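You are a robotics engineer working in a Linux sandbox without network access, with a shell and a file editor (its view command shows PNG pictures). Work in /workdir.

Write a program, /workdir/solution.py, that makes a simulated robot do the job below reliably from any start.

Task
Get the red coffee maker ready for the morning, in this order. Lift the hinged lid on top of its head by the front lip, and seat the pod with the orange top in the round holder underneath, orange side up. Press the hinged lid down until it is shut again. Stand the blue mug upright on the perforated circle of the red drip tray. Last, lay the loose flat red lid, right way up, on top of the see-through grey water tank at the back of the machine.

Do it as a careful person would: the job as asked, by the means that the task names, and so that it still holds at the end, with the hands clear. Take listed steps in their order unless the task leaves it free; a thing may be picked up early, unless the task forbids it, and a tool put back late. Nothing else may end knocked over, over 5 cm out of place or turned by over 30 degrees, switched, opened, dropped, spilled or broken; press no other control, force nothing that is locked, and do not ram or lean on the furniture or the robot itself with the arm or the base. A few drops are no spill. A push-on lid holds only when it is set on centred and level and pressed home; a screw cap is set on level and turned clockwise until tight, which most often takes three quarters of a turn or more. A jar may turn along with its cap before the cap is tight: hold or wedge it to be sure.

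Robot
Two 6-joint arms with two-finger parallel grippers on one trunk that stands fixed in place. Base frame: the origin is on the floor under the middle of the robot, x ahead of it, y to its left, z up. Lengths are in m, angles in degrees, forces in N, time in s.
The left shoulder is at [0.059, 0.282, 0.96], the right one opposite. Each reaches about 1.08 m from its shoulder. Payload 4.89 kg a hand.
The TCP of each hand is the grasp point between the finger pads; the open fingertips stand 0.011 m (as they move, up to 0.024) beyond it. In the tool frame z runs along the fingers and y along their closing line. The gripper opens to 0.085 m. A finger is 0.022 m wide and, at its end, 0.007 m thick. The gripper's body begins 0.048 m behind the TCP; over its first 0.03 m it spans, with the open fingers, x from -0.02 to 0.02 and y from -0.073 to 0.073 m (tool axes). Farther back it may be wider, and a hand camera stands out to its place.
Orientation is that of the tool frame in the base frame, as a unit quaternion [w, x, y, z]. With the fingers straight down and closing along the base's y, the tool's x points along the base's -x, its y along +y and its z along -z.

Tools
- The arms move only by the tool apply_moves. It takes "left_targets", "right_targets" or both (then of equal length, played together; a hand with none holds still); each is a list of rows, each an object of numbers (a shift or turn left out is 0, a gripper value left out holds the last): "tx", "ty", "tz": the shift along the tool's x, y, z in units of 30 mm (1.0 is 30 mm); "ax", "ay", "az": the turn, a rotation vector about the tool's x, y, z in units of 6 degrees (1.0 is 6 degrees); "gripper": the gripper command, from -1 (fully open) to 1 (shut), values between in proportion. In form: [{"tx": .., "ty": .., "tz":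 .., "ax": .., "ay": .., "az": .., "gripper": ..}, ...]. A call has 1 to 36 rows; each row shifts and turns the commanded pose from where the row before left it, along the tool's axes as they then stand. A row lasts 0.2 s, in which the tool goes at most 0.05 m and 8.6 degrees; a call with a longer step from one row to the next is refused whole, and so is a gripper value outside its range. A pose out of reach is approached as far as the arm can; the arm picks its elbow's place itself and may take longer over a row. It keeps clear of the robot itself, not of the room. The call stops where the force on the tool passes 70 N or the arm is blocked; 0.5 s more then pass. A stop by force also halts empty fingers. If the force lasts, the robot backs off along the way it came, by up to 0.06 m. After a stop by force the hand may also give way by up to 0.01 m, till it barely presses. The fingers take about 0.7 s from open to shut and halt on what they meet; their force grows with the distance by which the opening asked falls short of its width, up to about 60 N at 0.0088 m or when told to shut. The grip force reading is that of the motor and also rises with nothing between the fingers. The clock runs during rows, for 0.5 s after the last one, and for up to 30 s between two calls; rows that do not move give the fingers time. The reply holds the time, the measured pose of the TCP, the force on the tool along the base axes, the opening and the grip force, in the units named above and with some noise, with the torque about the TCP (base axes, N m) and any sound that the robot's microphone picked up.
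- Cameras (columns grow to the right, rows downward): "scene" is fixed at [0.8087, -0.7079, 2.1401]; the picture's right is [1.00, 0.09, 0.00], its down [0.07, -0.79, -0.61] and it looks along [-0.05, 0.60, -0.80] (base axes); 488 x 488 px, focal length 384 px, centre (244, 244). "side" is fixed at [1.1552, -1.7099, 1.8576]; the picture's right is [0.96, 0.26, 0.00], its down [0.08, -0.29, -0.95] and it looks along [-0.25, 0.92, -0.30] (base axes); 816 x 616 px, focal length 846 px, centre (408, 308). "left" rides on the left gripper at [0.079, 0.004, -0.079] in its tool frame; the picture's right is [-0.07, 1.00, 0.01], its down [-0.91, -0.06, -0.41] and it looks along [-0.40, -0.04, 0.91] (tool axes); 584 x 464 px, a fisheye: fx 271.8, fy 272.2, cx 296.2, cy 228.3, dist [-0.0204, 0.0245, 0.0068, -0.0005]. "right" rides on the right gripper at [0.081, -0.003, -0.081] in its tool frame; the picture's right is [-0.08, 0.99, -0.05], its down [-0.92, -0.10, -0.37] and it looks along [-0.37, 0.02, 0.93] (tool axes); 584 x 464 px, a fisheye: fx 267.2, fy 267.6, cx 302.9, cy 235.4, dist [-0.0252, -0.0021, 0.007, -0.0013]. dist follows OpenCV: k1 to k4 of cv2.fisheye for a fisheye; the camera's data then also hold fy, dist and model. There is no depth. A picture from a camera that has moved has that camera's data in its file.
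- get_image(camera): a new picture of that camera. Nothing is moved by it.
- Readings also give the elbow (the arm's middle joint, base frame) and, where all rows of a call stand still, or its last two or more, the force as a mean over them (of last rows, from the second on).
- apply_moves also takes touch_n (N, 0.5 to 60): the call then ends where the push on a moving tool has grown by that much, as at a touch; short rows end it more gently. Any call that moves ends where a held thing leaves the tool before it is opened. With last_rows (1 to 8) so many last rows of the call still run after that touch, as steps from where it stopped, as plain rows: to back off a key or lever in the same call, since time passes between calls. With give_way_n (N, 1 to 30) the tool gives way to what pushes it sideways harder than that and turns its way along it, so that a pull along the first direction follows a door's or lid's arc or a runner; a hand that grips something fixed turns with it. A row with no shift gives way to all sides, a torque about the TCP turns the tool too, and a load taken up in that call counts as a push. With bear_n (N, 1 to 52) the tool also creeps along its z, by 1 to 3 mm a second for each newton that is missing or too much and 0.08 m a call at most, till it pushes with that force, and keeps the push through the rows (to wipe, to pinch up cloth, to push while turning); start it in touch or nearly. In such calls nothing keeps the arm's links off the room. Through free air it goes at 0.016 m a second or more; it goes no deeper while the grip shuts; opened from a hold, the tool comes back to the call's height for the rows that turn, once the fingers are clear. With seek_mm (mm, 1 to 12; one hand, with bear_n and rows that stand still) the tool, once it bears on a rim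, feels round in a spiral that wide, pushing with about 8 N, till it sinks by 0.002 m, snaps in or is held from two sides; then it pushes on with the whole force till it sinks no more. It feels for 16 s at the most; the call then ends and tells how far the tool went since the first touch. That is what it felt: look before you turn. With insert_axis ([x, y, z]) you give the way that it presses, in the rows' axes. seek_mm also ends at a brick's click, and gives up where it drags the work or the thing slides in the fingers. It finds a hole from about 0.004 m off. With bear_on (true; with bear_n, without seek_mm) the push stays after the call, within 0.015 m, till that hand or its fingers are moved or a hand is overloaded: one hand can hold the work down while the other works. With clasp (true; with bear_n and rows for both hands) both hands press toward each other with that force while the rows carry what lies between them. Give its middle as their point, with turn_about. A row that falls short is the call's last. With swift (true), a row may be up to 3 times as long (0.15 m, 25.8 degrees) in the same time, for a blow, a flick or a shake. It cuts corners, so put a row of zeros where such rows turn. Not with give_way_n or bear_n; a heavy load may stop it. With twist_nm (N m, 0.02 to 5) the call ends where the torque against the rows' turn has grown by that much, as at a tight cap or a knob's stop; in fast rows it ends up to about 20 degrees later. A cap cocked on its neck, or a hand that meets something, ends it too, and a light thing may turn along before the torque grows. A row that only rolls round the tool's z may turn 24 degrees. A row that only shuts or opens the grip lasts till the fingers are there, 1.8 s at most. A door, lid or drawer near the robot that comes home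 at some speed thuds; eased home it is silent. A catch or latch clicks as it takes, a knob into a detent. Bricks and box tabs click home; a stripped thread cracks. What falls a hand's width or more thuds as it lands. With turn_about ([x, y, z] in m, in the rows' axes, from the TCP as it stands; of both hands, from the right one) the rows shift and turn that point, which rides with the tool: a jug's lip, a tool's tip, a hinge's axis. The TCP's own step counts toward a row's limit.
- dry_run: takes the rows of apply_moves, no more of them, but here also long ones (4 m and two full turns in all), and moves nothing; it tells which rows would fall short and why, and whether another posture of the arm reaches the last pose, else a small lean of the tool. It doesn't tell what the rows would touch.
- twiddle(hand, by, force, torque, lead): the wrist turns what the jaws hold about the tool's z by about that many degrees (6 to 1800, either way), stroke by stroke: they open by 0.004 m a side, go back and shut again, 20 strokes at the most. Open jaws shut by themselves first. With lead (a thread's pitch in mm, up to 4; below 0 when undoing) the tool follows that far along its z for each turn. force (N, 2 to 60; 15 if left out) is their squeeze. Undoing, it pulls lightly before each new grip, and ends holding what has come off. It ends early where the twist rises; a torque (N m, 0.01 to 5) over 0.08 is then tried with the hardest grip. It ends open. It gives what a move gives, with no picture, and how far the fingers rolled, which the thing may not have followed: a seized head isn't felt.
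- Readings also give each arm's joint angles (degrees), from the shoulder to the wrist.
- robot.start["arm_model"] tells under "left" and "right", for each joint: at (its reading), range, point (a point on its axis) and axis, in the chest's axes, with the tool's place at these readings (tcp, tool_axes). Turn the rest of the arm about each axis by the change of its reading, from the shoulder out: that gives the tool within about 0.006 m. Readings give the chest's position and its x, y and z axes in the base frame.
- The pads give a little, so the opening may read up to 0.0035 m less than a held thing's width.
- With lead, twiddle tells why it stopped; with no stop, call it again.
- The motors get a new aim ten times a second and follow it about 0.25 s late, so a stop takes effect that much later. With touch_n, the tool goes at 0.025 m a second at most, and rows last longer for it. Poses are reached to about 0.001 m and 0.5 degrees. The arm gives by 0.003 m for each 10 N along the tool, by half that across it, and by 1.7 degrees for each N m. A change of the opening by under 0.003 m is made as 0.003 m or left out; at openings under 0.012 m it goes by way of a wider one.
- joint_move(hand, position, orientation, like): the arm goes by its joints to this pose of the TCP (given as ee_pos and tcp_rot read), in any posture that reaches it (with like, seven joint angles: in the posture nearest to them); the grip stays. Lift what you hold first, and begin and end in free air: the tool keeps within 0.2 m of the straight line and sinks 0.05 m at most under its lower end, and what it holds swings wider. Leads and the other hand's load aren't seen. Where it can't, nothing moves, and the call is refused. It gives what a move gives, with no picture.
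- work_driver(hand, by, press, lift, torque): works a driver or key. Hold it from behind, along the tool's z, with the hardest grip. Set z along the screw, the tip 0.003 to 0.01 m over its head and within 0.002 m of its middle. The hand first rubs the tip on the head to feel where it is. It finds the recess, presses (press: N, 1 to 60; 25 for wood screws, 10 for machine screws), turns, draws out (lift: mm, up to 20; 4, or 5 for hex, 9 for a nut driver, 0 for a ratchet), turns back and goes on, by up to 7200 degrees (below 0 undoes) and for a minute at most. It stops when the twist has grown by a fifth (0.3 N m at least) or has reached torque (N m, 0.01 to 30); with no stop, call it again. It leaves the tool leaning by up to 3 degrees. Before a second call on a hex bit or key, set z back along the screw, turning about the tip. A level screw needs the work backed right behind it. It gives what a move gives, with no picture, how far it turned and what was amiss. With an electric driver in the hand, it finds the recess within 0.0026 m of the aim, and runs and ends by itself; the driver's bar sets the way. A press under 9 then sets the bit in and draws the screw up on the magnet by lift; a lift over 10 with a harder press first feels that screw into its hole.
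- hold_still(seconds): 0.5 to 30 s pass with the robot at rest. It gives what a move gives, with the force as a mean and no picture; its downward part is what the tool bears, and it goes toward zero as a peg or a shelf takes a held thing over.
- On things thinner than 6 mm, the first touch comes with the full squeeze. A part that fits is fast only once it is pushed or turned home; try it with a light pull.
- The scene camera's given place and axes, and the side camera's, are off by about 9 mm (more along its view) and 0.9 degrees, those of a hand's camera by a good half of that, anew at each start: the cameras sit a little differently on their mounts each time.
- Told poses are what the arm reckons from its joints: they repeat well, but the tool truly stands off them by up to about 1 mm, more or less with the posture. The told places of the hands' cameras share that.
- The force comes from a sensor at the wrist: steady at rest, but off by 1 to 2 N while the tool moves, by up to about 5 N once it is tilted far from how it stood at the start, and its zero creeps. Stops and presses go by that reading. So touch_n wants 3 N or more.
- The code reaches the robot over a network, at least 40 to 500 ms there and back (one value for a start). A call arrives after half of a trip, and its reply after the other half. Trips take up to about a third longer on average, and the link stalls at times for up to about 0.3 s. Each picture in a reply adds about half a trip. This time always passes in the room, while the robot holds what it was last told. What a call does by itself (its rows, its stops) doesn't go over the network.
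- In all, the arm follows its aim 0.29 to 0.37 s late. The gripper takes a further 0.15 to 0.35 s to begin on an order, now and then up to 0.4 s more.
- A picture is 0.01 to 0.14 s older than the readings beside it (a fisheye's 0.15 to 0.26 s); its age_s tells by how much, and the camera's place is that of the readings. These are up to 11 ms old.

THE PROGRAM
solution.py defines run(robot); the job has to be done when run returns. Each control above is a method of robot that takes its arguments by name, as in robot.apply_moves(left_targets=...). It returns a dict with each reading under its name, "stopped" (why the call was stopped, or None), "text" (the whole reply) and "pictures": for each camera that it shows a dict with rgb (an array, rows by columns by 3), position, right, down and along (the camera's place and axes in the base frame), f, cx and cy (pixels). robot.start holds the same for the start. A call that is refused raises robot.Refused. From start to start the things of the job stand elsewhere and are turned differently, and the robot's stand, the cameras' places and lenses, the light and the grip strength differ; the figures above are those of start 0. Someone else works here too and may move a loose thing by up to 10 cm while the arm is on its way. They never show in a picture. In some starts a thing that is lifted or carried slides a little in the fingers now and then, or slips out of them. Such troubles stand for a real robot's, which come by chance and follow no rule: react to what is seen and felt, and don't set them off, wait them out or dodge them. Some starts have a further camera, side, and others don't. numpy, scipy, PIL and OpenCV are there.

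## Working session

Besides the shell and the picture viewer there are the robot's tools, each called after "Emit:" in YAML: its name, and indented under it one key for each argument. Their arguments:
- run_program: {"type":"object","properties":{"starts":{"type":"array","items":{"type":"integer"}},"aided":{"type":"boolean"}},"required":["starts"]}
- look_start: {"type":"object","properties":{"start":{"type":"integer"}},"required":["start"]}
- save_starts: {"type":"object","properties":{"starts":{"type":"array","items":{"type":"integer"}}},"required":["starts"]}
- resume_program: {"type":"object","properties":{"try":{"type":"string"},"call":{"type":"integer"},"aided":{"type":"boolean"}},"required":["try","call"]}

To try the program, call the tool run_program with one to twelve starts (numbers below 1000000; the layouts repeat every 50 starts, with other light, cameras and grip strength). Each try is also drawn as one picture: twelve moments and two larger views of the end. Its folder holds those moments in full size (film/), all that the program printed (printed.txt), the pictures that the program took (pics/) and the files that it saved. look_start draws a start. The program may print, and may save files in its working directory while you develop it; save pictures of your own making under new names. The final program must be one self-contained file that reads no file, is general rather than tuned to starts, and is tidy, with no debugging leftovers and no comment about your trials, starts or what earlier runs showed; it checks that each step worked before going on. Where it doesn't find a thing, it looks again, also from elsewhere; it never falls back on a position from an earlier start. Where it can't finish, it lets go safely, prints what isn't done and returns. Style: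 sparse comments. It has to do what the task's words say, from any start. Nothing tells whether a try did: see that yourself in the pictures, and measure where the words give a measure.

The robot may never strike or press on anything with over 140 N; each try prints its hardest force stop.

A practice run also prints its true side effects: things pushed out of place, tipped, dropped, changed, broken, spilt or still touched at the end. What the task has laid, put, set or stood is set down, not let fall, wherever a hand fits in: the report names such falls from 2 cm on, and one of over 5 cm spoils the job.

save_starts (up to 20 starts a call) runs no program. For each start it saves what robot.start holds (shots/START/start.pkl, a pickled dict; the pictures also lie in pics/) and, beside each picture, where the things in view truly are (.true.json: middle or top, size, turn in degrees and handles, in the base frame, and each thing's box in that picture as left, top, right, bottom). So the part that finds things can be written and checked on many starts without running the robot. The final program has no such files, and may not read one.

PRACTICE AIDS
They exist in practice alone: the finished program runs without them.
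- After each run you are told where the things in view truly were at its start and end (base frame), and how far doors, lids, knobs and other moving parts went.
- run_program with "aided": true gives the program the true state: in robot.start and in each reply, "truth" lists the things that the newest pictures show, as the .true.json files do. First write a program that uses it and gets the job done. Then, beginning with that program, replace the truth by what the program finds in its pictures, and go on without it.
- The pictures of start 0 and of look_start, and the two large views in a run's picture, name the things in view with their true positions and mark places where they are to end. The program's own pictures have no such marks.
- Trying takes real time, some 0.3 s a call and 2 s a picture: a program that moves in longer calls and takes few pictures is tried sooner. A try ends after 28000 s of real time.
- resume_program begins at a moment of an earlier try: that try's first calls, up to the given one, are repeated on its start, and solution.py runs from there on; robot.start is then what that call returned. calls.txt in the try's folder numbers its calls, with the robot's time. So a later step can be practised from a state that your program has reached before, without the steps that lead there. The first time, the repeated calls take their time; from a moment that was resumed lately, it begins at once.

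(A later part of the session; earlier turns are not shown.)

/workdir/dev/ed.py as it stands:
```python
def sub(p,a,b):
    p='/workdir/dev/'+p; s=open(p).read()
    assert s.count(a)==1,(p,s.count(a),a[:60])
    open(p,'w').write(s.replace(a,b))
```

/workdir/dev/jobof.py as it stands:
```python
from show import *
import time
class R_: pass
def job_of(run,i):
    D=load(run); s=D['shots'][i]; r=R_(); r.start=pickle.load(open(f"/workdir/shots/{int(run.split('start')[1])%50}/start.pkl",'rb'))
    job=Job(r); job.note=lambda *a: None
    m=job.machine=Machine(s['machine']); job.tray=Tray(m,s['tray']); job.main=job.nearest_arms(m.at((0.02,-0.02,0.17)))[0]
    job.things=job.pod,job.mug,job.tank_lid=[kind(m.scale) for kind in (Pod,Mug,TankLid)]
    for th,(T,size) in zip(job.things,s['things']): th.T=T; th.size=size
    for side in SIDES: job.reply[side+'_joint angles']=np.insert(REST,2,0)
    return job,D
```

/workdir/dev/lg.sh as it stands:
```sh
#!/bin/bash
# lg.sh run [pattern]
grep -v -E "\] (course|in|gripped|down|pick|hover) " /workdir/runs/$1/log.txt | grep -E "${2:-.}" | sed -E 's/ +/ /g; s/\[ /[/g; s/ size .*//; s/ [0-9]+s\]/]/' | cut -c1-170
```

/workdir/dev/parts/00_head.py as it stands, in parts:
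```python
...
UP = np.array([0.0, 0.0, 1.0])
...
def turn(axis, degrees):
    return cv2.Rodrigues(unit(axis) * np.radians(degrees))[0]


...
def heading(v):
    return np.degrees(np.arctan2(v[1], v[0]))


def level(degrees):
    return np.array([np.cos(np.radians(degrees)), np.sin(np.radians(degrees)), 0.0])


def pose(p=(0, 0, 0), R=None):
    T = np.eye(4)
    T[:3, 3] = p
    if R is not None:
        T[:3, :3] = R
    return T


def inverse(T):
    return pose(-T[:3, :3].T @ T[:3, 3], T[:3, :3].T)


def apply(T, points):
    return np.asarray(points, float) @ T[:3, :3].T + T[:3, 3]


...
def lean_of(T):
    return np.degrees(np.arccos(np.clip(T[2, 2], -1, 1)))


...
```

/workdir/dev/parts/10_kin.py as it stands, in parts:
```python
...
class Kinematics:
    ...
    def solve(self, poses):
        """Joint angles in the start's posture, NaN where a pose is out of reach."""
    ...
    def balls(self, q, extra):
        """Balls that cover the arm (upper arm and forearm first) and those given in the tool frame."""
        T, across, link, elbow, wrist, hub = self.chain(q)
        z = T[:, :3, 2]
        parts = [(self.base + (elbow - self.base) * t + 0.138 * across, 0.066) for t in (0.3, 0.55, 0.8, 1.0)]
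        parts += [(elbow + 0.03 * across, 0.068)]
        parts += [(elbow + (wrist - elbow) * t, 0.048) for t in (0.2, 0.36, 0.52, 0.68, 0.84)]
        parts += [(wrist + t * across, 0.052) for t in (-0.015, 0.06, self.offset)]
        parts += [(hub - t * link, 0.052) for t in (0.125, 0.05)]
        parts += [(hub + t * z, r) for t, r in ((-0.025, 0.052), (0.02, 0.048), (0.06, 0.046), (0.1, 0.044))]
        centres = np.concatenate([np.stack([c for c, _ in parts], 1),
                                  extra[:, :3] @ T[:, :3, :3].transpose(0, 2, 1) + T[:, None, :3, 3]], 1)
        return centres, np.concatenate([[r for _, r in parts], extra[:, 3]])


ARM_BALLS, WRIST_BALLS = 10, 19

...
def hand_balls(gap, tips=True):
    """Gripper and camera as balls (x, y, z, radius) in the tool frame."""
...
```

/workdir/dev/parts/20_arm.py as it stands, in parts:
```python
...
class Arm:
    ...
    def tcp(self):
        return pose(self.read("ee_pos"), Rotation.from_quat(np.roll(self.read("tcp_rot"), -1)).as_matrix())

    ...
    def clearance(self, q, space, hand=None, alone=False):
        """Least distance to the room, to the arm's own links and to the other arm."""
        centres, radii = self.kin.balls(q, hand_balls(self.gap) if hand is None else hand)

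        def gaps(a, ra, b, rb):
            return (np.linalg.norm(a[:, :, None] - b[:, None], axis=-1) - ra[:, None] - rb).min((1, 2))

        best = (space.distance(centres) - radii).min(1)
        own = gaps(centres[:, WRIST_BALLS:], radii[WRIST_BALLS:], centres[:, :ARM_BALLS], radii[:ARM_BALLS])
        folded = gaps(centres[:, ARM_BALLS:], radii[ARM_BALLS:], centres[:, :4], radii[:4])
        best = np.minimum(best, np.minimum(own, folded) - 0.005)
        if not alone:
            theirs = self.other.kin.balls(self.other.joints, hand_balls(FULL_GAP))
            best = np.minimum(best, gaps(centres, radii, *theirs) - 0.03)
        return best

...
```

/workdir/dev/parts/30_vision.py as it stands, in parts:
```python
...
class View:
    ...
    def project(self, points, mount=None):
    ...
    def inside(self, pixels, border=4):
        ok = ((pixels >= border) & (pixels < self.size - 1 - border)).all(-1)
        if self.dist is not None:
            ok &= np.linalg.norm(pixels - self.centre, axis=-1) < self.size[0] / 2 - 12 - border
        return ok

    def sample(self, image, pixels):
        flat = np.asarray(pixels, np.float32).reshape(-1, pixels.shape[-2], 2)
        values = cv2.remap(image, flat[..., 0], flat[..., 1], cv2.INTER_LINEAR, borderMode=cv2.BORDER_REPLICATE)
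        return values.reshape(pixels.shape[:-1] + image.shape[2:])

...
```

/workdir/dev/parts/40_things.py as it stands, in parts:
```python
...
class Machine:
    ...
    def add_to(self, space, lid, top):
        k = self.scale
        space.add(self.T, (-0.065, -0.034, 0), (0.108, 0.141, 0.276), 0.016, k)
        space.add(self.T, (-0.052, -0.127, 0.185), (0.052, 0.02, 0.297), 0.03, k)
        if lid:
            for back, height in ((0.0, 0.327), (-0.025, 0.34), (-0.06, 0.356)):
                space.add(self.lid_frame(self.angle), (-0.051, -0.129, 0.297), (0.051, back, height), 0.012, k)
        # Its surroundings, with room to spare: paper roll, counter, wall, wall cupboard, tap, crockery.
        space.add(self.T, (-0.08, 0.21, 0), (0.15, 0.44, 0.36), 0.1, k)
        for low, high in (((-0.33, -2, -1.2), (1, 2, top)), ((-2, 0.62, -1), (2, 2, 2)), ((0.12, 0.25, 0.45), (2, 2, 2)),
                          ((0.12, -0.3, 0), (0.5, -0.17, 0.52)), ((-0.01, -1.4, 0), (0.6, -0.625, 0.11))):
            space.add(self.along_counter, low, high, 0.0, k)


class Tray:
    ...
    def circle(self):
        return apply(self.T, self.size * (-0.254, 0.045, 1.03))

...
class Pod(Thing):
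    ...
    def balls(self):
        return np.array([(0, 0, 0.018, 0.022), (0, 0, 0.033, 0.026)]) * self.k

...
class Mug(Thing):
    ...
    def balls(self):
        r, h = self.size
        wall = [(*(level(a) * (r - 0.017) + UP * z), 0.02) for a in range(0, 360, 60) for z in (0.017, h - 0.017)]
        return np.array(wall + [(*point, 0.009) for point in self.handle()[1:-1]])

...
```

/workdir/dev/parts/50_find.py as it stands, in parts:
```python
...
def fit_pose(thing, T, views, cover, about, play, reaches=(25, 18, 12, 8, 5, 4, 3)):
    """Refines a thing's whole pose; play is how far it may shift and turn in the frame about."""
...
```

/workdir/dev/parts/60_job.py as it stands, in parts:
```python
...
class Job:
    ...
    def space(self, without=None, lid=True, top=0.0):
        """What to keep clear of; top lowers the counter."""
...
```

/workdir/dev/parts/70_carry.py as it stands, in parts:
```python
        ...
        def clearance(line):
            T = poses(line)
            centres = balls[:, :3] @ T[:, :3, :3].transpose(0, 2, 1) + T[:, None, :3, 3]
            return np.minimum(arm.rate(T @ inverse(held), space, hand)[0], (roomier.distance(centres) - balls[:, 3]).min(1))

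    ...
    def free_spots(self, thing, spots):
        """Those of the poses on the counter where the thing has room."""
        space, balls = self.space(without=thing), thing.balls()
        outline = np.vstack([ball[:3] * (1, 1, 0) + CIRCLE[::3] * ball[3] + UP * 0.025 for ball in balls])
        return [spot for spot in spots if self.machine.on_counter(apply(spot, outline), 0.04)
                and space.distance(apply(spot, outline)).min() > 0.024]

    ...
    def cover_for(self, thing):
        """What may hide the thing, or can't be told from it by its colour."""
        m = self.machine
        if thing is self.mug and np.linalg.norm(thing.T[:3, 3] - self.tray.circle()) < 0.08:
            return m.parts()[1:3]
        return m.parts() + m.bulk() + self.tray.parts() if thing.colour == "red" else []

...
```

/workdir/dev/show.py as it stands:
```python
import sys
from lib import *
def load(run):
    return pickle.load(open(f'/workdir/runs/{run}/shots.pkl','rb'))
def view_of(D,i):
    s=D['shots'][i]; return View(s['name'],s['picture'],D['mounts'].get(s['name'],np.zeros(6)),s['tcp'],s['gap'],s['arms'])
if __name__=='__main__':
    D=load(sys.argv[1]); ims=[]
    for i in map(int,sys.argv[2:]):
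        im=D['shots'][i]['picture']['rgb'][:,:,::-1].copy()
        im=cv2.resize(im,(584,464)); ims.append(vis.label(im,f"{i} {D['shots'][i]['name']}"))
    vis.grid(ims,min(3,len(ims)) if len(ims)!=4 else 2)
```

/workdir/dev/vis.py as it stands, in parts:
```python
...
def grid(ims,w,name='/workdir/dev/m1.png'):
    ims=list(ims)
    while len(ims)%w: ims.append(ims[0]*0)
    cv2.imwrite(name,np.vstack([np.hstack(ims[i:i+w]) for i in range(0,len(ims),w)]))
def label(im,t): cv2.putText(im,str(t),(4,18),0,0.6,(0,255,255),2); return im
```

Emit:
run_program:
  starts: [15,28,29,30,31,33,34]
  aided: true

```text
start 15: the program ran to its end; ended at 237 s after 110 calls; force stops 0; side effects: none; picture: runs/034_start15/film.png
truly, at the start (base frame, m): coffee maker lid middle [0.776, -0.358, 1.308], turned to -0.0 degrees (shut 0.0, open 80.0); mild coffee pod middle [0.563, -0.539, 1.003], turned -7.0 degrees; pod holder top [0.759, -0.365, 1.243], turned -69.0 degrees; mug middle [0.311, -0.646, 1.034], turned 135.0 degrees; drip tray top [0.735, -0.379, 1.018], turned -85.0 degrees; water tank lid middle [0.515, -0.668, 0.991], turned -69.0 degrees; coffee maker water tank middle [0.938, -0.318, 1.148], turned 111.0 degrees
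truly, at the end (base frame, m): coffee maker lid middle [0.776, -0.357, 1.308], turned to 0.2 degrees (shut 0.0, open 80.0); mild coffee pod middle [0.76, -0.362, 1.266], turned -36.0 degrees; mug middle [0.311, -0.646, 1.034], turned 135.0 degrees; drip tray top [0.735, -0.379, 1.018], turned -85.0 degrees; water tank lid middle [0.515, -0.668, 0.991], turned -69.0 degrees; coffee maker water tank middle [0.938, -0.318, 1.148], turned 111.0 degrees
truly, parts that move: coffee maker lid turns from 0 (shut) to 80 (open) degrees: -0 at the start, -0 to 75.7 on the way, 0.2 at the end; eight ounce brew button slides from 0 (shut) to 2 (open) mm: -0 at the start, -0 to -0 on the way, -0 at the end; six ounce brew button slides from 0 (shut) to 2 (open) mm: -0 at the start, -0 to -0 on the way, -0 at the end; tap spout turns from 0 (shut) to -60 (open) degrees: 0 at the start, 0 to 0 on the way, 0 at the end; coffee maker power button slides from 0 (shut) to 2 (open) mm: -0 at the start, -0 to -0 on the way, -0 at the end; tap lever turns from 0 (shut) to 55 (open) degrees: 0 at the start, 0 to 0 on the way, 0 at the end
Could not stand the mug on the tray: the right arm was stopped on its way: stopped in row 2 (right hand): the arm was blocked (upper arm on something outside); the commanded pose is now the measured one
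Could not stand the mug on the tray: the right arm was stopped on its way: stopped in row 29 (right hand): the arm was blocked; the commanded pose is now the measured one
Could not stand the mug on the tray: the right arm was stopped on its way: stopped in row 23 (right hand): the arm was blocked; the commanded pose is now the measured one
Not done: stand the mug on the tray, lay the lid on the tank

start 28: the program ran to its end; ended at 372 s after 186 calls; force stops 0; side effects: none; picture: runs/034_start28/film.png
truly, at the start (base frame, m): coffee maker lid middle [0.825, 0.203, 1.275], turned to -0.0 degrees (shut 0.0, open 80.0); mild coffee pod middle [0.633, -0.149, 0.972], turned 34.0 degrees; pod holder top [0.816, 0.187, 1.211], turned -29.0 degrees; mug middle [0.672, -0.467, 0.998], turned -44.0 degrees; drip tray top [0.806, 0.164, 0.984], turned -42.0 degrees; water tank lid middle [0.845, -0.228, 0.96], turned 7.0 degrees; coffee maker water tank middle [0.923, 0.336, 1.116], turned 151.0 degrees; pod coffee maker middle [0.877, 0.252, 1.1], turned -29.0 degrees; eight ounce brew button middle [0.906, 0.187, 1.114], slid to -0.0 (shut 0.0, open 0.002); coffee maker drip tray middle [0.82, 0.148, 0.966], turned -42.0 degrees; six ounce brew button middle [0.906, 0.187, 1.08], slid to -0.0 (shut 0.0, open 0.002); coffee maker power button middle [0.906, 0.187, 1.042], slid to -0.0 (shut 0.0, open 0.002)
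truly, at the end (base frame, m): coffee maker lid middle [0.823, 0.205, 1.276], turned to 0.3 degrees (shut 0.0, open 80.0); mild coffee pod middle [0.813, 0.189, 1.234], turned 76.0 degrees; pod holder top [0.814, 0.19, 1.211], turned -30.0 degrees; mug middle [0.821, 0.15, 1.034], turned -39.0 degrees; drip tray top [0.806, 0.164, 0.984], turned -42.0 degrees; water tank lid middle [0.922, 0.338, 1.231], turned 151.0 degrees; coffee maker water tank middle [0.924, 0.337, 1.116], turned 150.0 degrees
truly, parts that move: coffee maker lid turns from 0 (shut) to 80 (open) degrees: -0 at the start, -0 to 76.1 on the way, 0.3 at the end; eight ounce brew button slides from 0 (shut) to 2 (open) mm: -0 at the start, -0 to -0 on the way, -0 at the end; six ounce brew button slides from 0 (shut) to 2 (open) mm: -0 at the start, -0 to -0 on the way, -0 at the end; coffee maker power button slides from 0 (shut) to 2 (open) mm: -0 at the start, -0 to -0 on the way, -0 at the end; tap lever turns from 0 (shut) to 55 (open) degrees: 0 at the start, 0 to 0 on the way, 0 at the end; tap spout turns from 0 (shut) to -60 (open) degrees: 0 at the start, 0 to 0 on the way, 0 at the end
The coffee maker is ready.

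start 29: the program ran to its end; ended at 362 s after 184 calls; force stops 0; side effects: none; picture: runs/034_start29/film.png
truly, at the start (base frame, m): coffee maker lid middle [0.835, 0.255, 1.349], turned to -0.0 degrees (shut 0.0, open 80.0); mild coffee pod middle [0.738, -0.127, 1.044], turned -107.0 degrees; pod holder top [0.828, 0.239, 1.284], turned -23.0 degrees; mug middle [0.795, -0.32, 1.074], turned 117.0 degrees; drip tray top [0.812, 0.207, 1.059], turned -11.0 degrees; water tank lid middle [0.874, -0.149, 1.032], turned -12.0 degrees; coffee maker water tank middle [0.921, 0.398, 1.189], turned 157.0 degrees; pod coffee maker middle [0.883, 0.309, 1.172], turned -23.0 degrees; coffee maker drip tray middle [0.833, 0.2, 1.04], turned -11.0 degrees; eight ounce brew button middle [0.918, 0.247, 1.187], slid to -0.0 (shut 0.0, open 0.002); six ounce brew button middle [0.918, 0.247, 1.153], slid to -0.0 (shut 0.0, open 0.002); coffee maker power button middle [0.918, 0.247, 1.114], slid to -0.0 (shut 0.0, open 0.002)
truly, at the end (base frame, m): coffee maker lid middle [0.834, 0.257, 1.349], turned to 0.3 degrees (shut 0.0, open 80.0); mild coffee pod middle [0.825, 0.241, 1.307], turned -79.0 degrees; pod holder top [0.826, 0.241, 1.284], turned -24.0 degrees; mug middle [0.798, 0.219, 1.113], turned 141.0 degrees; drip tray top [0.812, 0.207, 1.059], turned -11.0 degrees; water tank lid middle [0.921, 0.399, 1.304], turned -24.0 degrees; coffee maker water tank middle [0.922, 0.398, 1.189], turned 156.0 degrees
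truly, parts that move: coffee maker lid turns from 0 (shut) to 80 (open) degrees: -0 at the start, -0 to 76.2 on the way, 0.3 at the end; eight ounce brew button slides from 0 (shut) to 2 (open) mm: -0 at the start, -0 to -0 on the way, -0 at the end; six ounce brew button slides from 0 (shut) to 2 (open) mm: -0 at the start, -0 to -0 on the way, -0 at the end; coffee maker power button slides from 0 (shut) to 2 (open) mm: -0 at the start, -0 to -0 on the way, -0 at the end; tap lever turns from 0 (shut) to 55 (open) degrees: 0 at the start, 0 to 0 on the way, 0 at the end; tap spout turns from 0 (shut) to -60 (open) degrees: 0 at the start, 0 to 0 on the way, 0 at the end; drying rack link turns from 0 (shut) to 85 (open) degrees: 0 at the start, 0 to 0 on the way, 0 at the end; drying rack link turns from 0 (shut) to 85 (open) degrees: -0 at the start, -0 to -0 on the way, -0 at the end
The coffee maker is ready.

start 30: the program ran to its end; ended at 355 s after 181 calls; force stops 0; side effects: none; picture: runs/034_start30/film.png
truly, at the start (base frame, m): coffee maker lid middle [0.85, 0.174, 1.231], turned to -0.0 degrees (shut 0.0, open 80.0); mild coffee pod middle [0.674, -0.161, 0.928], turned 115.0 degrees; mug middle [0.608, -0.391, 0.952], turned -166.0 degrees; drip tray top [0.812, 0.12, 0.939], turned -12.0 degrees; water tank lid middle [0.868, -0.285, 0.916], turned 120.0 degrees; coffee maker water tank middle [0.942, 0.312, 1.072], turned 154.0 degrees
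truly, at the end (base frame, m): coffee maker lid middle [0.849, 0.174, 1.232], turned to 0.3 degrees (shut 0.0, open 80.0); mild coffee pod middle [0.838, 0.159, 1.19], turned 156.0 degrees; mug middle [0.806, 0.105, 0.986], turned -121.0 degrees; drip tray top [0.812, 0.12, 0.939], turned -12.0 degrees; water tank lid middle [0.942, 0.312, 1.187], turned 153.0 degrees; coffee maker water tank middle [0.941, 0.311, 1.072], turned 154.0 degrees
truly, parts that move: coffee maker lid turns from 0 (shut) to 80 (open) degrees: -0 at the start, -0 to 76.8 on the way, 0.3 at the end; eight ounce brew button slides from 0 (shut) to 2 (open) mm: -0 at the start, -0 to -0 on the way, -0 at the end; six ounce brew button slides from 0 (shut) to 2 (open) mm: -0 at the start, -0 to -0 on the way, -0 at the end; coffee maker power button slides from 0 (shut) to 2 (open) mm: -0 at the start, -0 to -0 on the way, -0 at the end; tap lever turns from 0 (shut) to 55 (open) degrees: 0 at the start, 0 to 0 on the way, 0 at the end; tap spout turns from 0 (shut) to -60 (open) degrees: 0 at the start, 0 to 0 on the way, 0 at the end; drying rack link turns from 0 (shut) to 85 (open) degrees: 0 at the start, 0 to 0 on the way, 0 at the end; drying rack link turns from 0 (shut) to 85 (open) degrees: 0 at the start, 0 to 0 on the way, 0 at the end
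The coffee maker is ready.

start 31: the program ran to its end; ended at 410 s after 234 calls; force stops 0; side effects: none; picture: runs/034_start31/film.png
truly, at the start (base frame, m): coffee maker lid middle [0.837, 0.183, 1.303], turned to -0.0 degrees (shut 0.0, open 80.0); mild coffee pod middle [0.693, -0.124, 1.0], turned -135.0 degrees; pod holder top [0.83, 0.167, 1.239], turned -25.0 degrees; mug middle [0.632, -0.287, 1.024], turned 58.0 degrees; drip tray top [0.812, 0.13, 1.014], turned -22.0 degrees; water tank lid middle [0.86, -0.205, 0.989], turned 16.0 degrees; coffee maker water tank middle [0.927, 0.322, 1.144], turned 155.0 degrees; pod coffee maker middle [0.886, 0.235, 1.128], turned -25.0 degrees; coffee maker drip tray middle [0.831, 0.119, 0.996], turned -22.0 degrees; eight ounce brew button middle [0.919, 0.173, 1.143], slid to -0.0 (shut 0.0, open 0.002); six ounce brew button middle [0.919, 0.173, 1.109], slid to -0.0 (shut 0.0, open 0.002); coffee maker power button middle [0.919, 0.173, 1.07], slid to -0.0 (shut 0.0, open 0.002)
truly, at the end (base frame, m): coffee maker lid middle [0.836, 0.184, 1.304], turned to 0.3 degrees (shut 0.0, open 80.0); mild coffee pod middle [0.828, 0.167, 1.262], turned -112.0 degrees; pod holder top [0.829, 0.168, 1.239], turned -26.0 degrees; mug middle [0.799, 0.143, 1.062], turned 136.0 degrees; drip tray top [0.812, 0.13, 1.014], turned -22.0 degrees; water tank lid middle [0.928, 0.322, 1.259], turned 155.0 degrees; coffee maker water tank middle [0.927, 0.322, 1.144], turned 154.0 degrees
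truly, parts that move: coffee maker lid turns from 0 (shut) to 80 (open) degrees: -0 at the start, -0 to 76.2 on the way, 0.3 at the end; eight ounce brew button slides from 0 (shut) to 2 (open) mm: -0 at the start, -0 to -0 on the way, -0 at the end; six ounce brew button slides from 0 (shut) to 2 (open) mm: -0 at the start, -0 to -0 on the way, -0 at the end; coffee maker power button slides from 0 (shut) to 2 (open) mm: -0 at the start, -0 to -0 on the way, -0 at the end; tap lever turns from 0 (shut) to 55 (open) degrees: 0 at the start, 0 to 0 on the way, 0 at the end; tap spout turns from 0 (shut) to -60 (open) degrees: 0 at the start, 0 to 0 on the way, 0 at the end; drying rack link turns from 0 (shut) to 85 (open) degrees: -0 at the start, -0 to -0 on the way, -0 at the end
The coffee maker is ready.

start 33: the program ran to its end; ended at 415 s after 213 calls; force stops 0; side effects: none; picture: runs/034_start33/film.png
truly, at the start (base frame, m): coffee maker lid middle [0.826, 0.212, 1.309], turned to -0.0 degrees (shut 0.0, open 80.0); mild coffee pod middle [0.711, -0.127, 1.001], turned -155.0 degrees; mug middle [0.576, -0.107, 1.028], turned -169.0 degrees; drip tray top [0.806, 0.162, 1.013], turned -15.0 degrees; water tank lid middle [0.851, -0.178, 0.99], turned -21.0 degrees; coffee maker water tank middle [0.919, 0.351, 1.147], turned 154.0 degrees; pod coffee maker middle [0.876, 0.264, 1.131], turned -26.0 degrees; coffee maker drip tray middle [0.827, 0.154, 0.996], turned -15.0 degrees; eight ounce brew button middle [0.909, 0.2, 1.146], slid to -0.0 (shut 0.0, open 0.002); six ounce brew button middle [0.909, 0.2, 1.111], slid to -0.0 (shut 0.0, open 0.002); coffee maker power button middle [0.909, 0.2, 1.073], slid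 to -0.0 (shut 0.0, open 0.002)
truly, at the end (base frame, m): coffee maker lid middle [0.825, 0.212, 1.309], turned to 0.3 degrees (shut 0.0, open 80.0); mild coffee pod middle [0.816, 0.196, 1.266], turned -147.0 degrees; pod holder top [0.817, 0.196, 1.243], turned -26.0 degrees; mug middle [0.793, 0.145, 1.064], turned -162.0 degrees; drip tray top [0.806, 0.162, 1.013], turned -15.0 degrees; water tank lid middle [0.92, 0.353, 1.263], turned -26.0 degrees; coffee maker water tank middle [0.919, 0.352, 1.147], turned 154.0 degrees
truly, parts that move: coffee maker lid turns from 0 (shut) to 80 (open) degrees: -0 at the start, -0 to 77.2 on the way, 0.3 at the end; eight ounce brew button slides from 0 (shut) to 2 (open) mm: -0 at the start, -0 to -0 on the way, -0 at the end; six ounce brew button slides from 0 (shut) to 2 (open) mm: -0 at the start, -0 to -0 on the way, -0 at the end; coffee maker power button slides from 0 (shut) to 2 (open) mm: -0 at the start, -0 to -0 on the way, -0 at the end; tap lever turns from 0 (shut) to 55 (open) degrees: 0 at the start, 0 to 0 on the way, 0 at the end; tap spout turns from 0 (shut) to -60 (open) degrees: 0 at the start, 0 to 0 on the way, 0 at the end
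The coffee maker is ready.

start 34: the program ran to its end; ended at 417 s after 216 calls; force stops 0; side effects: none; picture: runs/034_start34/film.png
truly, at the start (base frame, m): coffee maker lid middle [0.854, 0.106, 1.357], turned to -0.0 degrees (shut 0.0, open 80.0); mild coffee pod middle [0.683, -0.19, 1.058], turned -177.0 degrees; mug middle [0.593, -0.547, 1.089], turned 150.0 degrees; drip tray top [0.829, 0.057, 1.074], turned -41.0 degrees; water tank lid middle [0.85, -0.263, 1.047], turned -32.0 degrees; coffee maker water tank middle [0.957, 0.232, 1.2], turned 148.0 degrees; pod coffee maker middle [0.908, 0.152, 1.184], turned -32.0 degrees; coffee maker drip tray middle [0.843, 0.041, 1.055], turned -41.0 degrees
truly, at the end (base frame, m): coffee maker lid middle [0.854, 0.106, 1.357], turned to 0.3 degrees (shut 0.0, open 80.0); mild coffee pod middle [0.844, 0.089, 1.316], turned -155.0 degrees; mug middle [0.819, 0.044, 1.129], turned -128.0 degrees; drip tray top [0.829, 0.057, 1.074], turned -41.0 degrees; water tank lid middle [0.957, 0.231, 1.313], turned -31.0 degrees; coffee maker water tank middle [0.957, 0.232, 1.2], turned 147.0 degrees
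truly, parts that move: coffee maker lid turns from 0 (shut) to 80 (open) degrees: -0 at the start, -0 to 77 on the way, 0.3 at the end; eight ounce brew button slides from 0 (shut) to 2 (open) mm: -0 at the start, -0 to -0 on the way, -0 at the end; six ounce brew button slides from 0 (shut) to 2 (open) mm: -0 at the start, -0 to -0 on the way, -0 at the end; coffee maker power button slides from 0 (shut) to 2 (open) mm: -0 at the start, -0 to -0 on the way, -0 at the end; tap lever turns from 0 (shut) to 55 (open) degrees: 0 at the start, 0 to 0 on the way, 0 at the end; tap spout turns from 0 (shut) to -60 (open) degrees: 0 at the start, 0 to 0 on the way, 0 at the end; drying rack link turns from 0 (shut) to 85 (open) degrees: -0 at the start, -0 to -0 on the way, -0 at the end
The coffee maker is ready.
```

```bash
cd /workdir/dev; python3 brief.py 034 | cut -c1-900
```

```text
15: S0.74[-0.7 -0.7 0.1] |pod 2.4 R 25.0 I0.72[0.6 2.1 -0.5] 0.7/0 P9.1 [89 p32] STOP the arm was blocked (upper arm on something outside) [99 p37] STOP the arm was blocked [109 p42] STOP the arm was blocked [110 p42] FINAL lid 0.2 mug 496.7/0 tank 549.0/0 yaw -0.3
28: S0.62[-0.7 -1.3 1.4] |pod 2.8 L 35.0 I0.80[-3.6 -0.6 -0.7] 1.0/0 P28. |mug 5.3 R 49.0 I0.65[-0.5 -2.9 4.2] 0.3/0 |lid 0.8 R via 0.0 |lid 1.5 L 37.0 I0.88[-0.1 0.1 0.9] 0.6/0 [186 p71] FINAL lid 0.3 mug 1.5/0 tank 2.2/0 yaw -0.5
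29: S0.62[0.9 -0.2 -0.7] |pod 3.3 L 45.0 I0.63[-1.9 -0.3 -0.6] 3.0/0 P17.3 |mug 1.5 L 55.0 slid5 I0.69[0.5 0.6 2.8] 0.3/0 |lid 1.3 R via 12.0 |lid 2.0 L 43.0 I0.82[-0.4 0.7 0.9] 0.4/0 [184 p71] FINAL lid 0.3 mug 2.1/0 tank 1.4/0 yaw -0.4
30: S0.62[0.4 0.4 2.3] |pod 2.8 L 35.0 I0.87[-6.3 -0.3 0.] 0.9/0 P25.5 |mug 1.8 R 45.0 I0.57[0.3 0.1 3.5] 0.4/0 |lid 0.3 R via 0.0 |lid 1.4 L 33.0 I0.89[0.1 0.2 1.] 0.1/0 [181 p69] FINAL lid 0.3 mug 4.8/0 tank 1.4/0 yaw -0.4
31: S0.62[0.3 -1. 1.3] |pod 3.2 L 45.0 I0.55[-2.9 -1.3 0.] 2.4/0 P18. |mug 4.2 R 42.0 slid6 I0.61[-1.2 -2. 4.1] 0.5/0 |lid 2.0 R via 0.0 [131 p50] STOP the held thing left the tool slid36 [135 p51] TROUBLE the tank lid is not in the hand |lid 1.1 R via 0.0 [149 p58] STOP the held thing left the tool slid22 [153 p59] TROUBLE the tank lid is not in the hand |lid 0.2 R via 0.0 [161 p63] TROUBLE the fingers did not get round the tank lid |lid 0.2 R via 0.0 |lid 1.6 L 40.0 [198 p79] STOP the held thing left the tool slid23 [202 p80] TROUBLE the tank lid is not in the hand |lid 2.1 L 40.0 slid7 I0.90[-0.2 0.3 2.1] 0.3/0 [234 p94] FINAL lid 0.3 mug 0.7/0 tank 1.0/0 yaw 0.1
33: S0.62[0.6 0.3 1.] |pod 0.7 R via 15.0 [39 p14] TROUBLE the fingers did not get round the pod |pod 3.5 L 35.0 I0.60[-2.6 -0.6 -1.] 2.2/0 P6.6 |mug 1.5 L 45.0 [113 p43] PUT DOWN |mug 1.3 L 45.0 I0.59[-1. -12. 1.8] 0.1/0 |mug 1.0 L 45.0 [152 p58] TROUBLE the fingers did not get round the mug I0.54[3. -11.5 1.6] 0.1/0 |lid 0.9 R via 12.0 |lid 1.6 L 40.0 I0.90[0.6 0.1 1.] 0.4/0 [213 p84] FINAL lid 0.3 mug 12.4/0 tank 1.4/0 yaw 0.3
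34: S0.62[0.5 -0.8 0.4] |pod 0.7 R via 15.0 |pod 5.9 L 55.0 I0.63[2.6 -0.4 -1.] 4.7/0 P2.8 |mug 1.4 R via 20.0 |mug 0.9 R 55.0 I0.60[-0.4 0.8 1.1] 0.7/0 |lid 0.9 R via 12.0 |lid 2.9 L 57.0 I0.86[0.8 -0.3 1.] 0.2/0 [216 p86] FINAL lid 0.3 mug 3.1/0 tank 1.0/0 yaw -0.1
```

```bash
cd /workdir/dev; ./lg.sh 034_start15 | tail -9 | cut -c1-110; grep -E "^\[(9[0-9]|1[0-5][0-9]) " /workdir/runs/034_start33/log.txt | sed -E 's/ +/ /g; s/\[ /[/g; s/ size .*//; s/ [0-9]+s\]/]/' | cut -c1-125; python3 - <<'E'
from jobof import *
np.set_printoptions(precision=3,suppress=True)
job,D=job_of('034_start15',32); a=job.arms['right']
for i in range(26,43):
    s=D['shots'][i]
    if s['name']=='right': print(i,s['call'],a.kin.solve(s['tcp'])[0].round(),s['tcp'][:3,3])
print(job.mug.T[:3,3],a.kin.low,a.kin.high)
E
```

```text
[76 p25] eased [1.7 5.5 -0.7]
[80 p27] recheck fit 0.69/281 angle 0.6 /0.2 err [-0.5 -0.7 0.1] yaw -0.1
[85 p30] tray fit 0.98/277 [0.1 0.1 -0. ]
[89 p32] STOP stopped in row 2 (right hand): the arm was blocked (upper arm on something outside); the command
[95 p35] tray fit 0.94/269 [-0.3 -0.2 0.5]
[99 p37] STOP stopped in row 29 (right hand): the arm was blocked; the commanded pose is now the measured one
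[105 p40] tray fit 0.95/268 [0.1 0.1 -0.1]
[109 p42] STOP stopped in row 23 (right hand): the arm was blocked; the commanded pose is now the measured one
[110 p42] FINAL lid 0.2 mug 496.7/0 tank 549.0/0 yaw -0.3
[90 p31] recheck fit 0.72/272 angle 0.2 /0.2 err [1.1 -0.2 1. ] yaw 0.7
[95 p34] tray fit 0.80/229 [0.5 -0.4 -0. ]
[104 p39] located fit 0.55/199 mug err [-2.2 -0.4 0.3] yaw -1.3 lean 0.0/0
[104 p39] plan mug 1.5 left False 45.0 0.0125
[107 p40] hover fit 0.43/101 [0.0002 1.5085]
[107 p40] pick mug err [-2.1 -0.2 0.3] yaw -1.3 lean 0.0/0
[108 p40] down [0.1 -0.4 -0.4] [0.0004 0.179 ]
[109 p41] hover fit 0.39/130 [0.0001 1.5452]
[110 p41] gripped 0.0147 28.6 [0.9 -0.1 -0.5]
[111 p42] hold fit 0.39/133 [-2.7 -0.2 -0.8 -1.2 6.9 0.9] 0.0147 mug err [3.3 1.7 4. ] yaw 0.6 lean 7.0/0
[113 p43] hold fit 0.34/122 [-3.9 -0. -3.2 0. 8.4 -0.3] 0.0147 mug err [10.3 2.4 7.8] yaw 0.3 lean 15.5/0
[113 p43] PUT DOWN
[115 p44] hold fit 0.42/146 [-0.4 0. -3.7 0.4 0.3 -0. ] 0.0147 mug err [12.2 2.6 1.7] yaw 0.2 lean 0.3/15
[117 p44] lowered TOUCH [0.8 -0.3 -2.5] [1.3 -0.4 13.3] mug err [12.4 2.5 1.4] yaw 0.3 lean 0.7/15
[128 p49] located fit 0.53/196 mug err [-1.8 -1.4 0.2] yaw 2.1 lean 0.0/0
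[128 p49] plan mug 1.3 left False 45.0 0.0125
[131 p50] hover fit 0.48/113 [0.0006 0.7485]
[131 p50] pick mug err [-1.9 -0.8 0.2] yaw 2.1 lean 0.0/0
[132 p50] down [0.6 -0.3 -1. ] [0.0003 0.3119]
[133 p51] hover fit 0.40/132 [0.0004 1.8262]
[134 p51] gripped 0.0147 28.3 [0.5 -0.6 -0.7]
[135 p52] hold fit 0.35/119 [-2.4 -0. -0.2 -2.1 6.2 0.7] 0.0147 mug err [2.5 2.3 4.3] yaw 1.6 lean 6.3/0
[137 p53] hold fit 0.39/131 [0.6 -0. -0. -1.6 -0.6 0.7] 0.0147 mug err [1.2 3.6 4.4] yaw 1.2 lean 6.5/0
[139 p54] hold fit 0.38/129 [-0.1 -0. 1. 0.1 -0.4 0.2] 0.0147 mug err [0.7 3.9 4.8] yaw 2.0 lean 2.8/4
[141 p55] hold fit 0.62/134 [-0.7 -0.1 -0.5 -2.1 2.2 0.8] 0.0147 mug err [1.2 6.1 5.6] yaw 3.0 lean 3.1/6
[143 p55] lowered TOUCH [0.9 -0.6 -2.4] [0.1 -0.3 12.3] mug err [0.4 6. 5.1] yaw 3.2 lean 0.1/9
[148 p57] inspect fit 0.59/211 [-1. -12. 1.8] mug err [-1. -4.3 0.6] yaw 10.7 lean 0.1/0
[148 p57] plan mug 1.0 left False 45.0 0.0125
[150 p58] hover fit 0.47/110 [0.0002 0.6468]
[150 p58] pick mug err [-0.9 -4.5 0.6] yaw 10.7 lean 0.1/0
[151 p58] down [1.1 -0.7 -1. ] [0.0155 0.1746]
[152 p58] TROUBLE the fingers did not get round the mug
[155 p60] inspect fit 0.54/222 [3. -11.5 1.6] mug err [-0.8 -3.9 0.4] yaw 10.1 lean 0.1/0
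[159 p62] located fit 0.98/123 tank lid err [0.3 -0.2 -1.1] yaw 0.3 lean 0.0/0
[159 p62] plan tank lid 0.9 right True 12.0 0.0083
26 79 [ 15.  -6.  98. 153. 129.  46.] [ 0.606 -0.289  1.36 ]
28 82 [-25. -16. 118. 143.  70.   5.] [ 0.597 -0.425  1.179]
29 84 [-41.   3.  97. 101.  43. -26.] [ 0.649 -0.521  1.157]
32 88 [-100.  -28.  100.   65.   69.  -37.] [ 0.236 -0.699  1.22 ]
33 92 [-32. -17. 123. 142.  60.  28.] [ 0.583 -0.445  1.157]
34 94 [-51.  -1. 114.  97.  30.  43.] [ 0.591 -0.526  1.089]
37 98 [-14. -58. 137. 115. 128. -90.] [ 0.266 -0.487  1.165]
38 102 [-32. -18. 123. 142.  59.  28.] [ 0.583 -0.446  1.158]
39 104 [-51.  -1. 114.  97.  30.  43.] [ 0.592 -0.527  1.09 ]
42 108 [-14. -58. 137. 115. 129. -89.] [ 0.266 -0.487  1.166]
[ 0.323 -0.657  0.98 ] [-166.  -91.   14.  -62.   14. -171.] [166. 108. 160. 269. 144. 171.]
```

```bash
cd /workdir/dev; python3 - <<'E'
from jobof import *
np.set_printoptions(precision=3,suppress=True)
job,D=job_of('034_start15',32); a=job.arms['right']
for i in (32,37):
    q=a.kin.solve(D['shots'][i]['tcp']); c,r=a.kin.balls(q,hand_balls(0.085)); print(c[0,3],c[0,4],a.clearance(q,job.space(),alone=True),a.clearance(q,job.space()))
print(list(job.robot.start['pictures']))
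s=job.robot.start['pictures']
ims=[cv2.resize(D['shots'][i]['picture']['rgb'][:,:,::-1],(560,560)) for i in (31,36)]
if 'side' in s: ims.append(cv2.resize(s['side']['rgb'][:,:,::-1],(560,560)))
vis.grid(ims,len(ims))
E
ls /workdir/runs/034_start15/film | head -20 | tr '\n' ' '
```

```text
[ 0.231 -0.246  1.335] [ 0.124 -0.227  1.335] [0.055] [0.055]
[-0.258 -0.198  1.183] [-0.284 -0.303  1.183] [0.048] [0.048]
['scene', 'right', 'left', 'side']
00_0s.png 01_14s.png 02_46s.png 03_66s.png 04_84s.png 05_99s.png 06_119s.png 07_154s.png 08_172s.png 09_190s.png 10_218s.png 11_237s.png 
```

View /workdir/dev/m1.png

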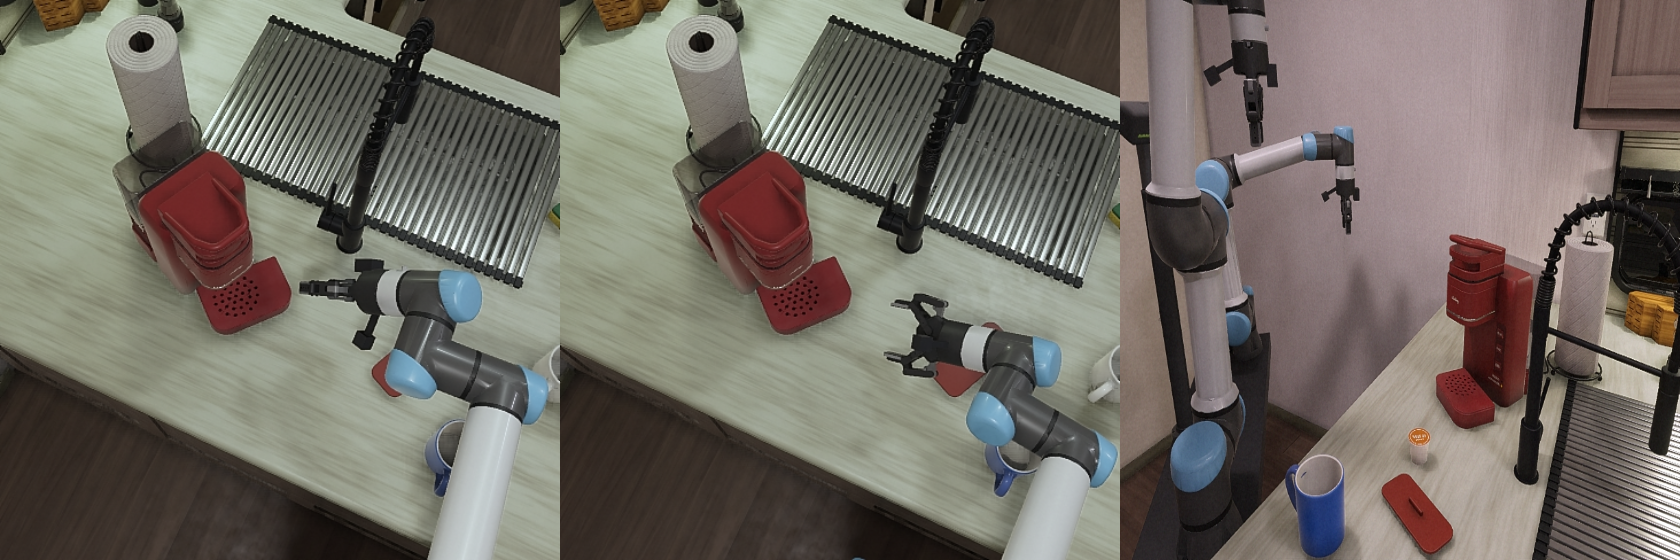

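```bash
cd /workdir/dev; cat > v6.py <<'E'
from jobof import *
ims=[]
for a in sys.argv[1:]:
    run,ids=a.split(':'); job,D=job_of(run,10); m=job.machine
    for i in map(int,ids.split(',')):
        v=view_of(D,i)
        g=np.mgrid[0.7:-1.1:-0.004,-0.6:0.1:0.004]; P=apply(m.along_counter,np.stack([g[1],g[0],0*g[0]],-1)*m.scale)
        px=v.project(P); im=(v.sample(v.rgb,px)*(v.inside(px)&(apply(inverse(v.told),P)[...,2]>0))[...,None]).clip(0,255).astype(np.uint8)[:,:,::-1].copy()
        im[::3,int(0.27/0.004)]=(0,255,0)
        for arm in job.arms.values():
            u,w,_=apply(inverse(m.along_counter),arm.kin.base)/m.scale; cv2.circle(im,(int((u+0.6)/0.004),int((0.7-w)/0.004)),int(0.218/m.scale/0.004),(0,0,255),1)
        ims.append(vis.label(im,f'{run[9:]} {i}'))
vis.grid(ims,len(ims))
E
python3 v6.py 034_start15:0,1,2,32 030_start12:1,2 034_start28:2 034_start34:2 033_start20:2
```

```text
(no output)
```

View /workdir/dev/m1.png

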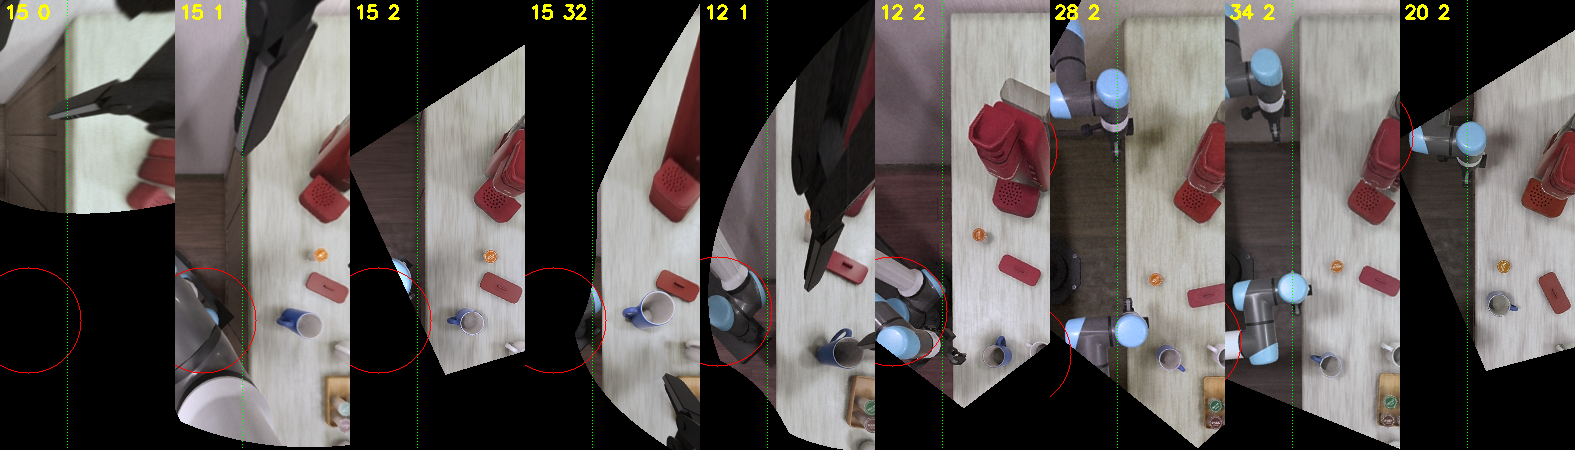

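```bash
cd /workdir/dev; python3 - <<'E'
from ed import sub
sub('parts/10_kin.py','''        parts = [(self.base + (elbow''','''        parts = [(self.base + 0.158 * across, 0.06)]
        parts += [(self.base + (elbow''')
sub('parts/10_kin.py','ARM_BALLS, WRIST_BALLS = 10, 19','ARM_BALLS, WRIST_BALLS = 11, 20')
sub('parts/20_arm.py','centres[:, :4], radii[:4]','centres[:, :5], radii[:5]')
sub('parts/40_things.py','((-0.33, -2, -1.2)','((-0.312, -2, -1.2)')
sub('parts/70_carry.py','apply(spot, outline), 0.04)','apply(spot, outline), 0.055)')
E
python3 t_plan.py lpmt 15 12 4 33
cat > t_rot.py <<'E'
from jobof import *
import re
for d in sorted(glob.glob('/workdir/runs/03[034]_start*')):
    run=d.split('/')[-1]; D=None; out=[]; first=None
    for l in open(d+'/log.txt'):
        if '] gripped' in l: first=None
        h=re.search(r' p(\d+) \d+s\] hold.*mug.* lean ([\d.]+)/(\d+)',l)
        if h:
            D=D or load(run); T=D['shots'][int(h[1])]['tcp']
            if first is None: first=T; out.append(f'| t{180-lean_of(T):.0f}')
            out.append(f"{lean_of(T@inverse(first)):.0f}/{h[3]}"+('s' if 'SLID' in l else ''))
    print(run[9:],*out,end='; ')
E
python3 t_rot.py
```

```text
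15: 0.0 0.0 2.5 | r 2.4 t25 w50 c35 | via r 0.8 t55 w12 c45 9s | (6.5)r 6.5 t37 w41 c34
12: 0.0 0.0 2.5 | r 2.4 t25 w48 c32 | (5.5)via r 1.3 t55 w12 c35 26s | r 4.4 t37 w39 c40
4: 0.1 0.7 1.2 | l 2.0 t15 w51 c29 | l 2.8 t45 w12 c22 | l 5.5 t24 w41 c52
33: 0.8 1.0 1.2 | (6.3)via l 3.0 t35 w50 c19 | l 1.5 t45 w12 c20 | via l 1.6 t40 w8 c45
10 | t45 0/0 0/0 0/0 0/0 1/1; 11 | t20 0/0 0/3s 1/2s 2/1s 3/2s | t55 0/0 0/0 1/1 2/2; 12 | t20 0/0 0/0 1/1 0/1 0/0 | t55 0/0 0/0 0/1 1/1 1/1; 13; 14 | t55 0/0 0/0 0/0 1/0 1/1 0/1; 16 | t55 0/0 0/0 0/3 2/1 1/1 1/2; 18 | t55 0/0 0/0 0/3s 2/4s 4/2s 5/1s; 20 | t20 0/0 0/0 0/0 1/1 | t55 0/0 0/0 0/0 1/1 1/1 1/1; 22 | t55 0/0 0/0 0/0 0/0 1/1 2/2; 23 | t55 0/0 0/0 1/0 1/1 1/1 0/0; 24 | t42 0/0 0/0 0/0 0/0 0/0 0/0 | t51 0/0 0/1 7/6 | t52 0/1 1/5s 6/7s | t51 0/0 0/0 6/6; 25 | t45 0/0 0/0 1/1 4/4 5/6 6/7 6/6; 26 | t20 0/0 0/0 0/1 | t55 0/0 0/0 2/2 3/3; 27 | t55 0/0 0/0 0/0 1/1 1/1 1/1; 15; 28 | t49 0/0 0/0 1/1 0/0 0/1 0/0 0/1; 29 | t55 0/0 0/0 0/0 1/3s 4/0s 3/1s; 30 | t45 0/0 0/0 0/0 0/1 0/0 0/0; 31 | t42 0/0 0/0 0/0 0/0 0/5s; 33 | t45 0/0 0/0 15/15 | t45 0/0 0/0 3/4 6/6; 34 | t20 0/0 0/0 0/0 1/1 2/1 | t55 0/0 0/0 0/0 1/0; 
```

```bash
cd /workdir/dev; cat > t_hold.py <<'E'
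from jobof import *
import re
from multiprocessing import Pool
cv2.setNumThreads(1)
which=sys.argv[1]; NAME={'mug':'mug','pod':'mild coffee pod'}[which]
PL={'mug':[None,(0.0015,0.001,0.003,3,6,3),(0.0015,0.001,0.003,1,1.5,3),(0.001,0.001,0.003,0.5,0.6,2),(0.0005,0.001,0.002,0.3,0.3,1)],
    'pod':[None,(0.002,0.0008,0.004,5,8,5),(0.001,0.0008,0.004,2,2,2),(0.0005,0.0008,0.004,0.7,0.7,1),(0.002,0.0008,0.004,0.3,0.3,1)]}[which]
def one(d):
    run=d.split('/')[-1]; seqs=[]
    for l in open(d+'/log.txt'):
        if '] gripped' in l: seqs.append([])
        h=re.search(r' p(\d+) \d+s\] hold.*'+which,l)
        if h and 'SLID' not in l: seqs[-1].append(int(h[1]))
    out=[]
    for seq in [s for s in seqs if len(s)>1]:
        job,D=job_of(run,seq[0]); th=getattr(job,which); S=D['shots']; t=S[seq[0]]['truth'][NAME]; ms=t['size']
        true=inverse(S[seq[0]]['tcp'])@pose(np.array(t['centre'])-level(t['yaw'])*(ms[0]-ms[1])/2-UP*ms[2]/2)
        first=inverse(S[seq[0]]['tcp'])@th.T; row=[]
        v=view_of(D,seq[-1]); T=th.T=v.tcp@first
        for play in PL:
            U=T if play is None else fit_pose(th,T,[v],job.cover_for(th),pose(apply(v.tcp,UP*0.013),turn(UP,heading(v.tcp[:,1])-90)),play).T
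            e=(U-v.tcp@true)[:3,3]@turn(UP,heading(v.tcp[:,1])-90)*1000
            row.append([*e[:2],lean_of(inverse(v.tcp@true)@U)])
        out.append(row)
    return out
with Pool(2) as p: R=np.array(sum(p.map(one,sorted(glob.glob('/workdir/runs/03[034]_start*'))),[]))
np.set_printoptions(precision=1,suppress=True,linewidth=200)
print(len(R),'mean | rms | max  (along, across, lean)'); print(np.hstack([R.mean(0),np.sqrt((R**2).mean(0)),np.abs(R).max(0)]))
E
python3 t_hold.py mug; python3 t_hold.py pod
```

```text
26 mean | rms | max  (along, across, lean)
[[ 0.4 -0.1  0.6  2.8  2.3  1.8  8.4  8.1  6.9]
 [ 0.5  0.2  0.8  2.4  0.9  1.   4.   3.2  2.4]
 [ 0.4  0.2  0.8  2.8  0.9  1.2  6.8  3.   4.4]
 [ 0.2  0.3  0.8  3.1  1.3  1.7  9.2  4.9  6.5]
 [ 0.2  0.2  0.7  2.9  1.2  1.8  8.7  4.4  6.7]]
22 mean | rms | max  (along, across, lean)
[[-0.7  0.1  0.1  1.7  0.5  0.2  3.9  1.2  0.5]
 [-0.2  0.1  1.5  1.8  0.9  1.9  2.9  2.1  4. ]
 [-0.6  0.   0.7  1.5  0.7  1.   2.8  1.6  2.6]
 [-0.7  0.   0.5  1.6  0.6  0.7  3.2  1.1  1.6]
 [-1.6  0.1  0.2  2.5  0.6  0.2  5.8  1.1  0.5]]
```

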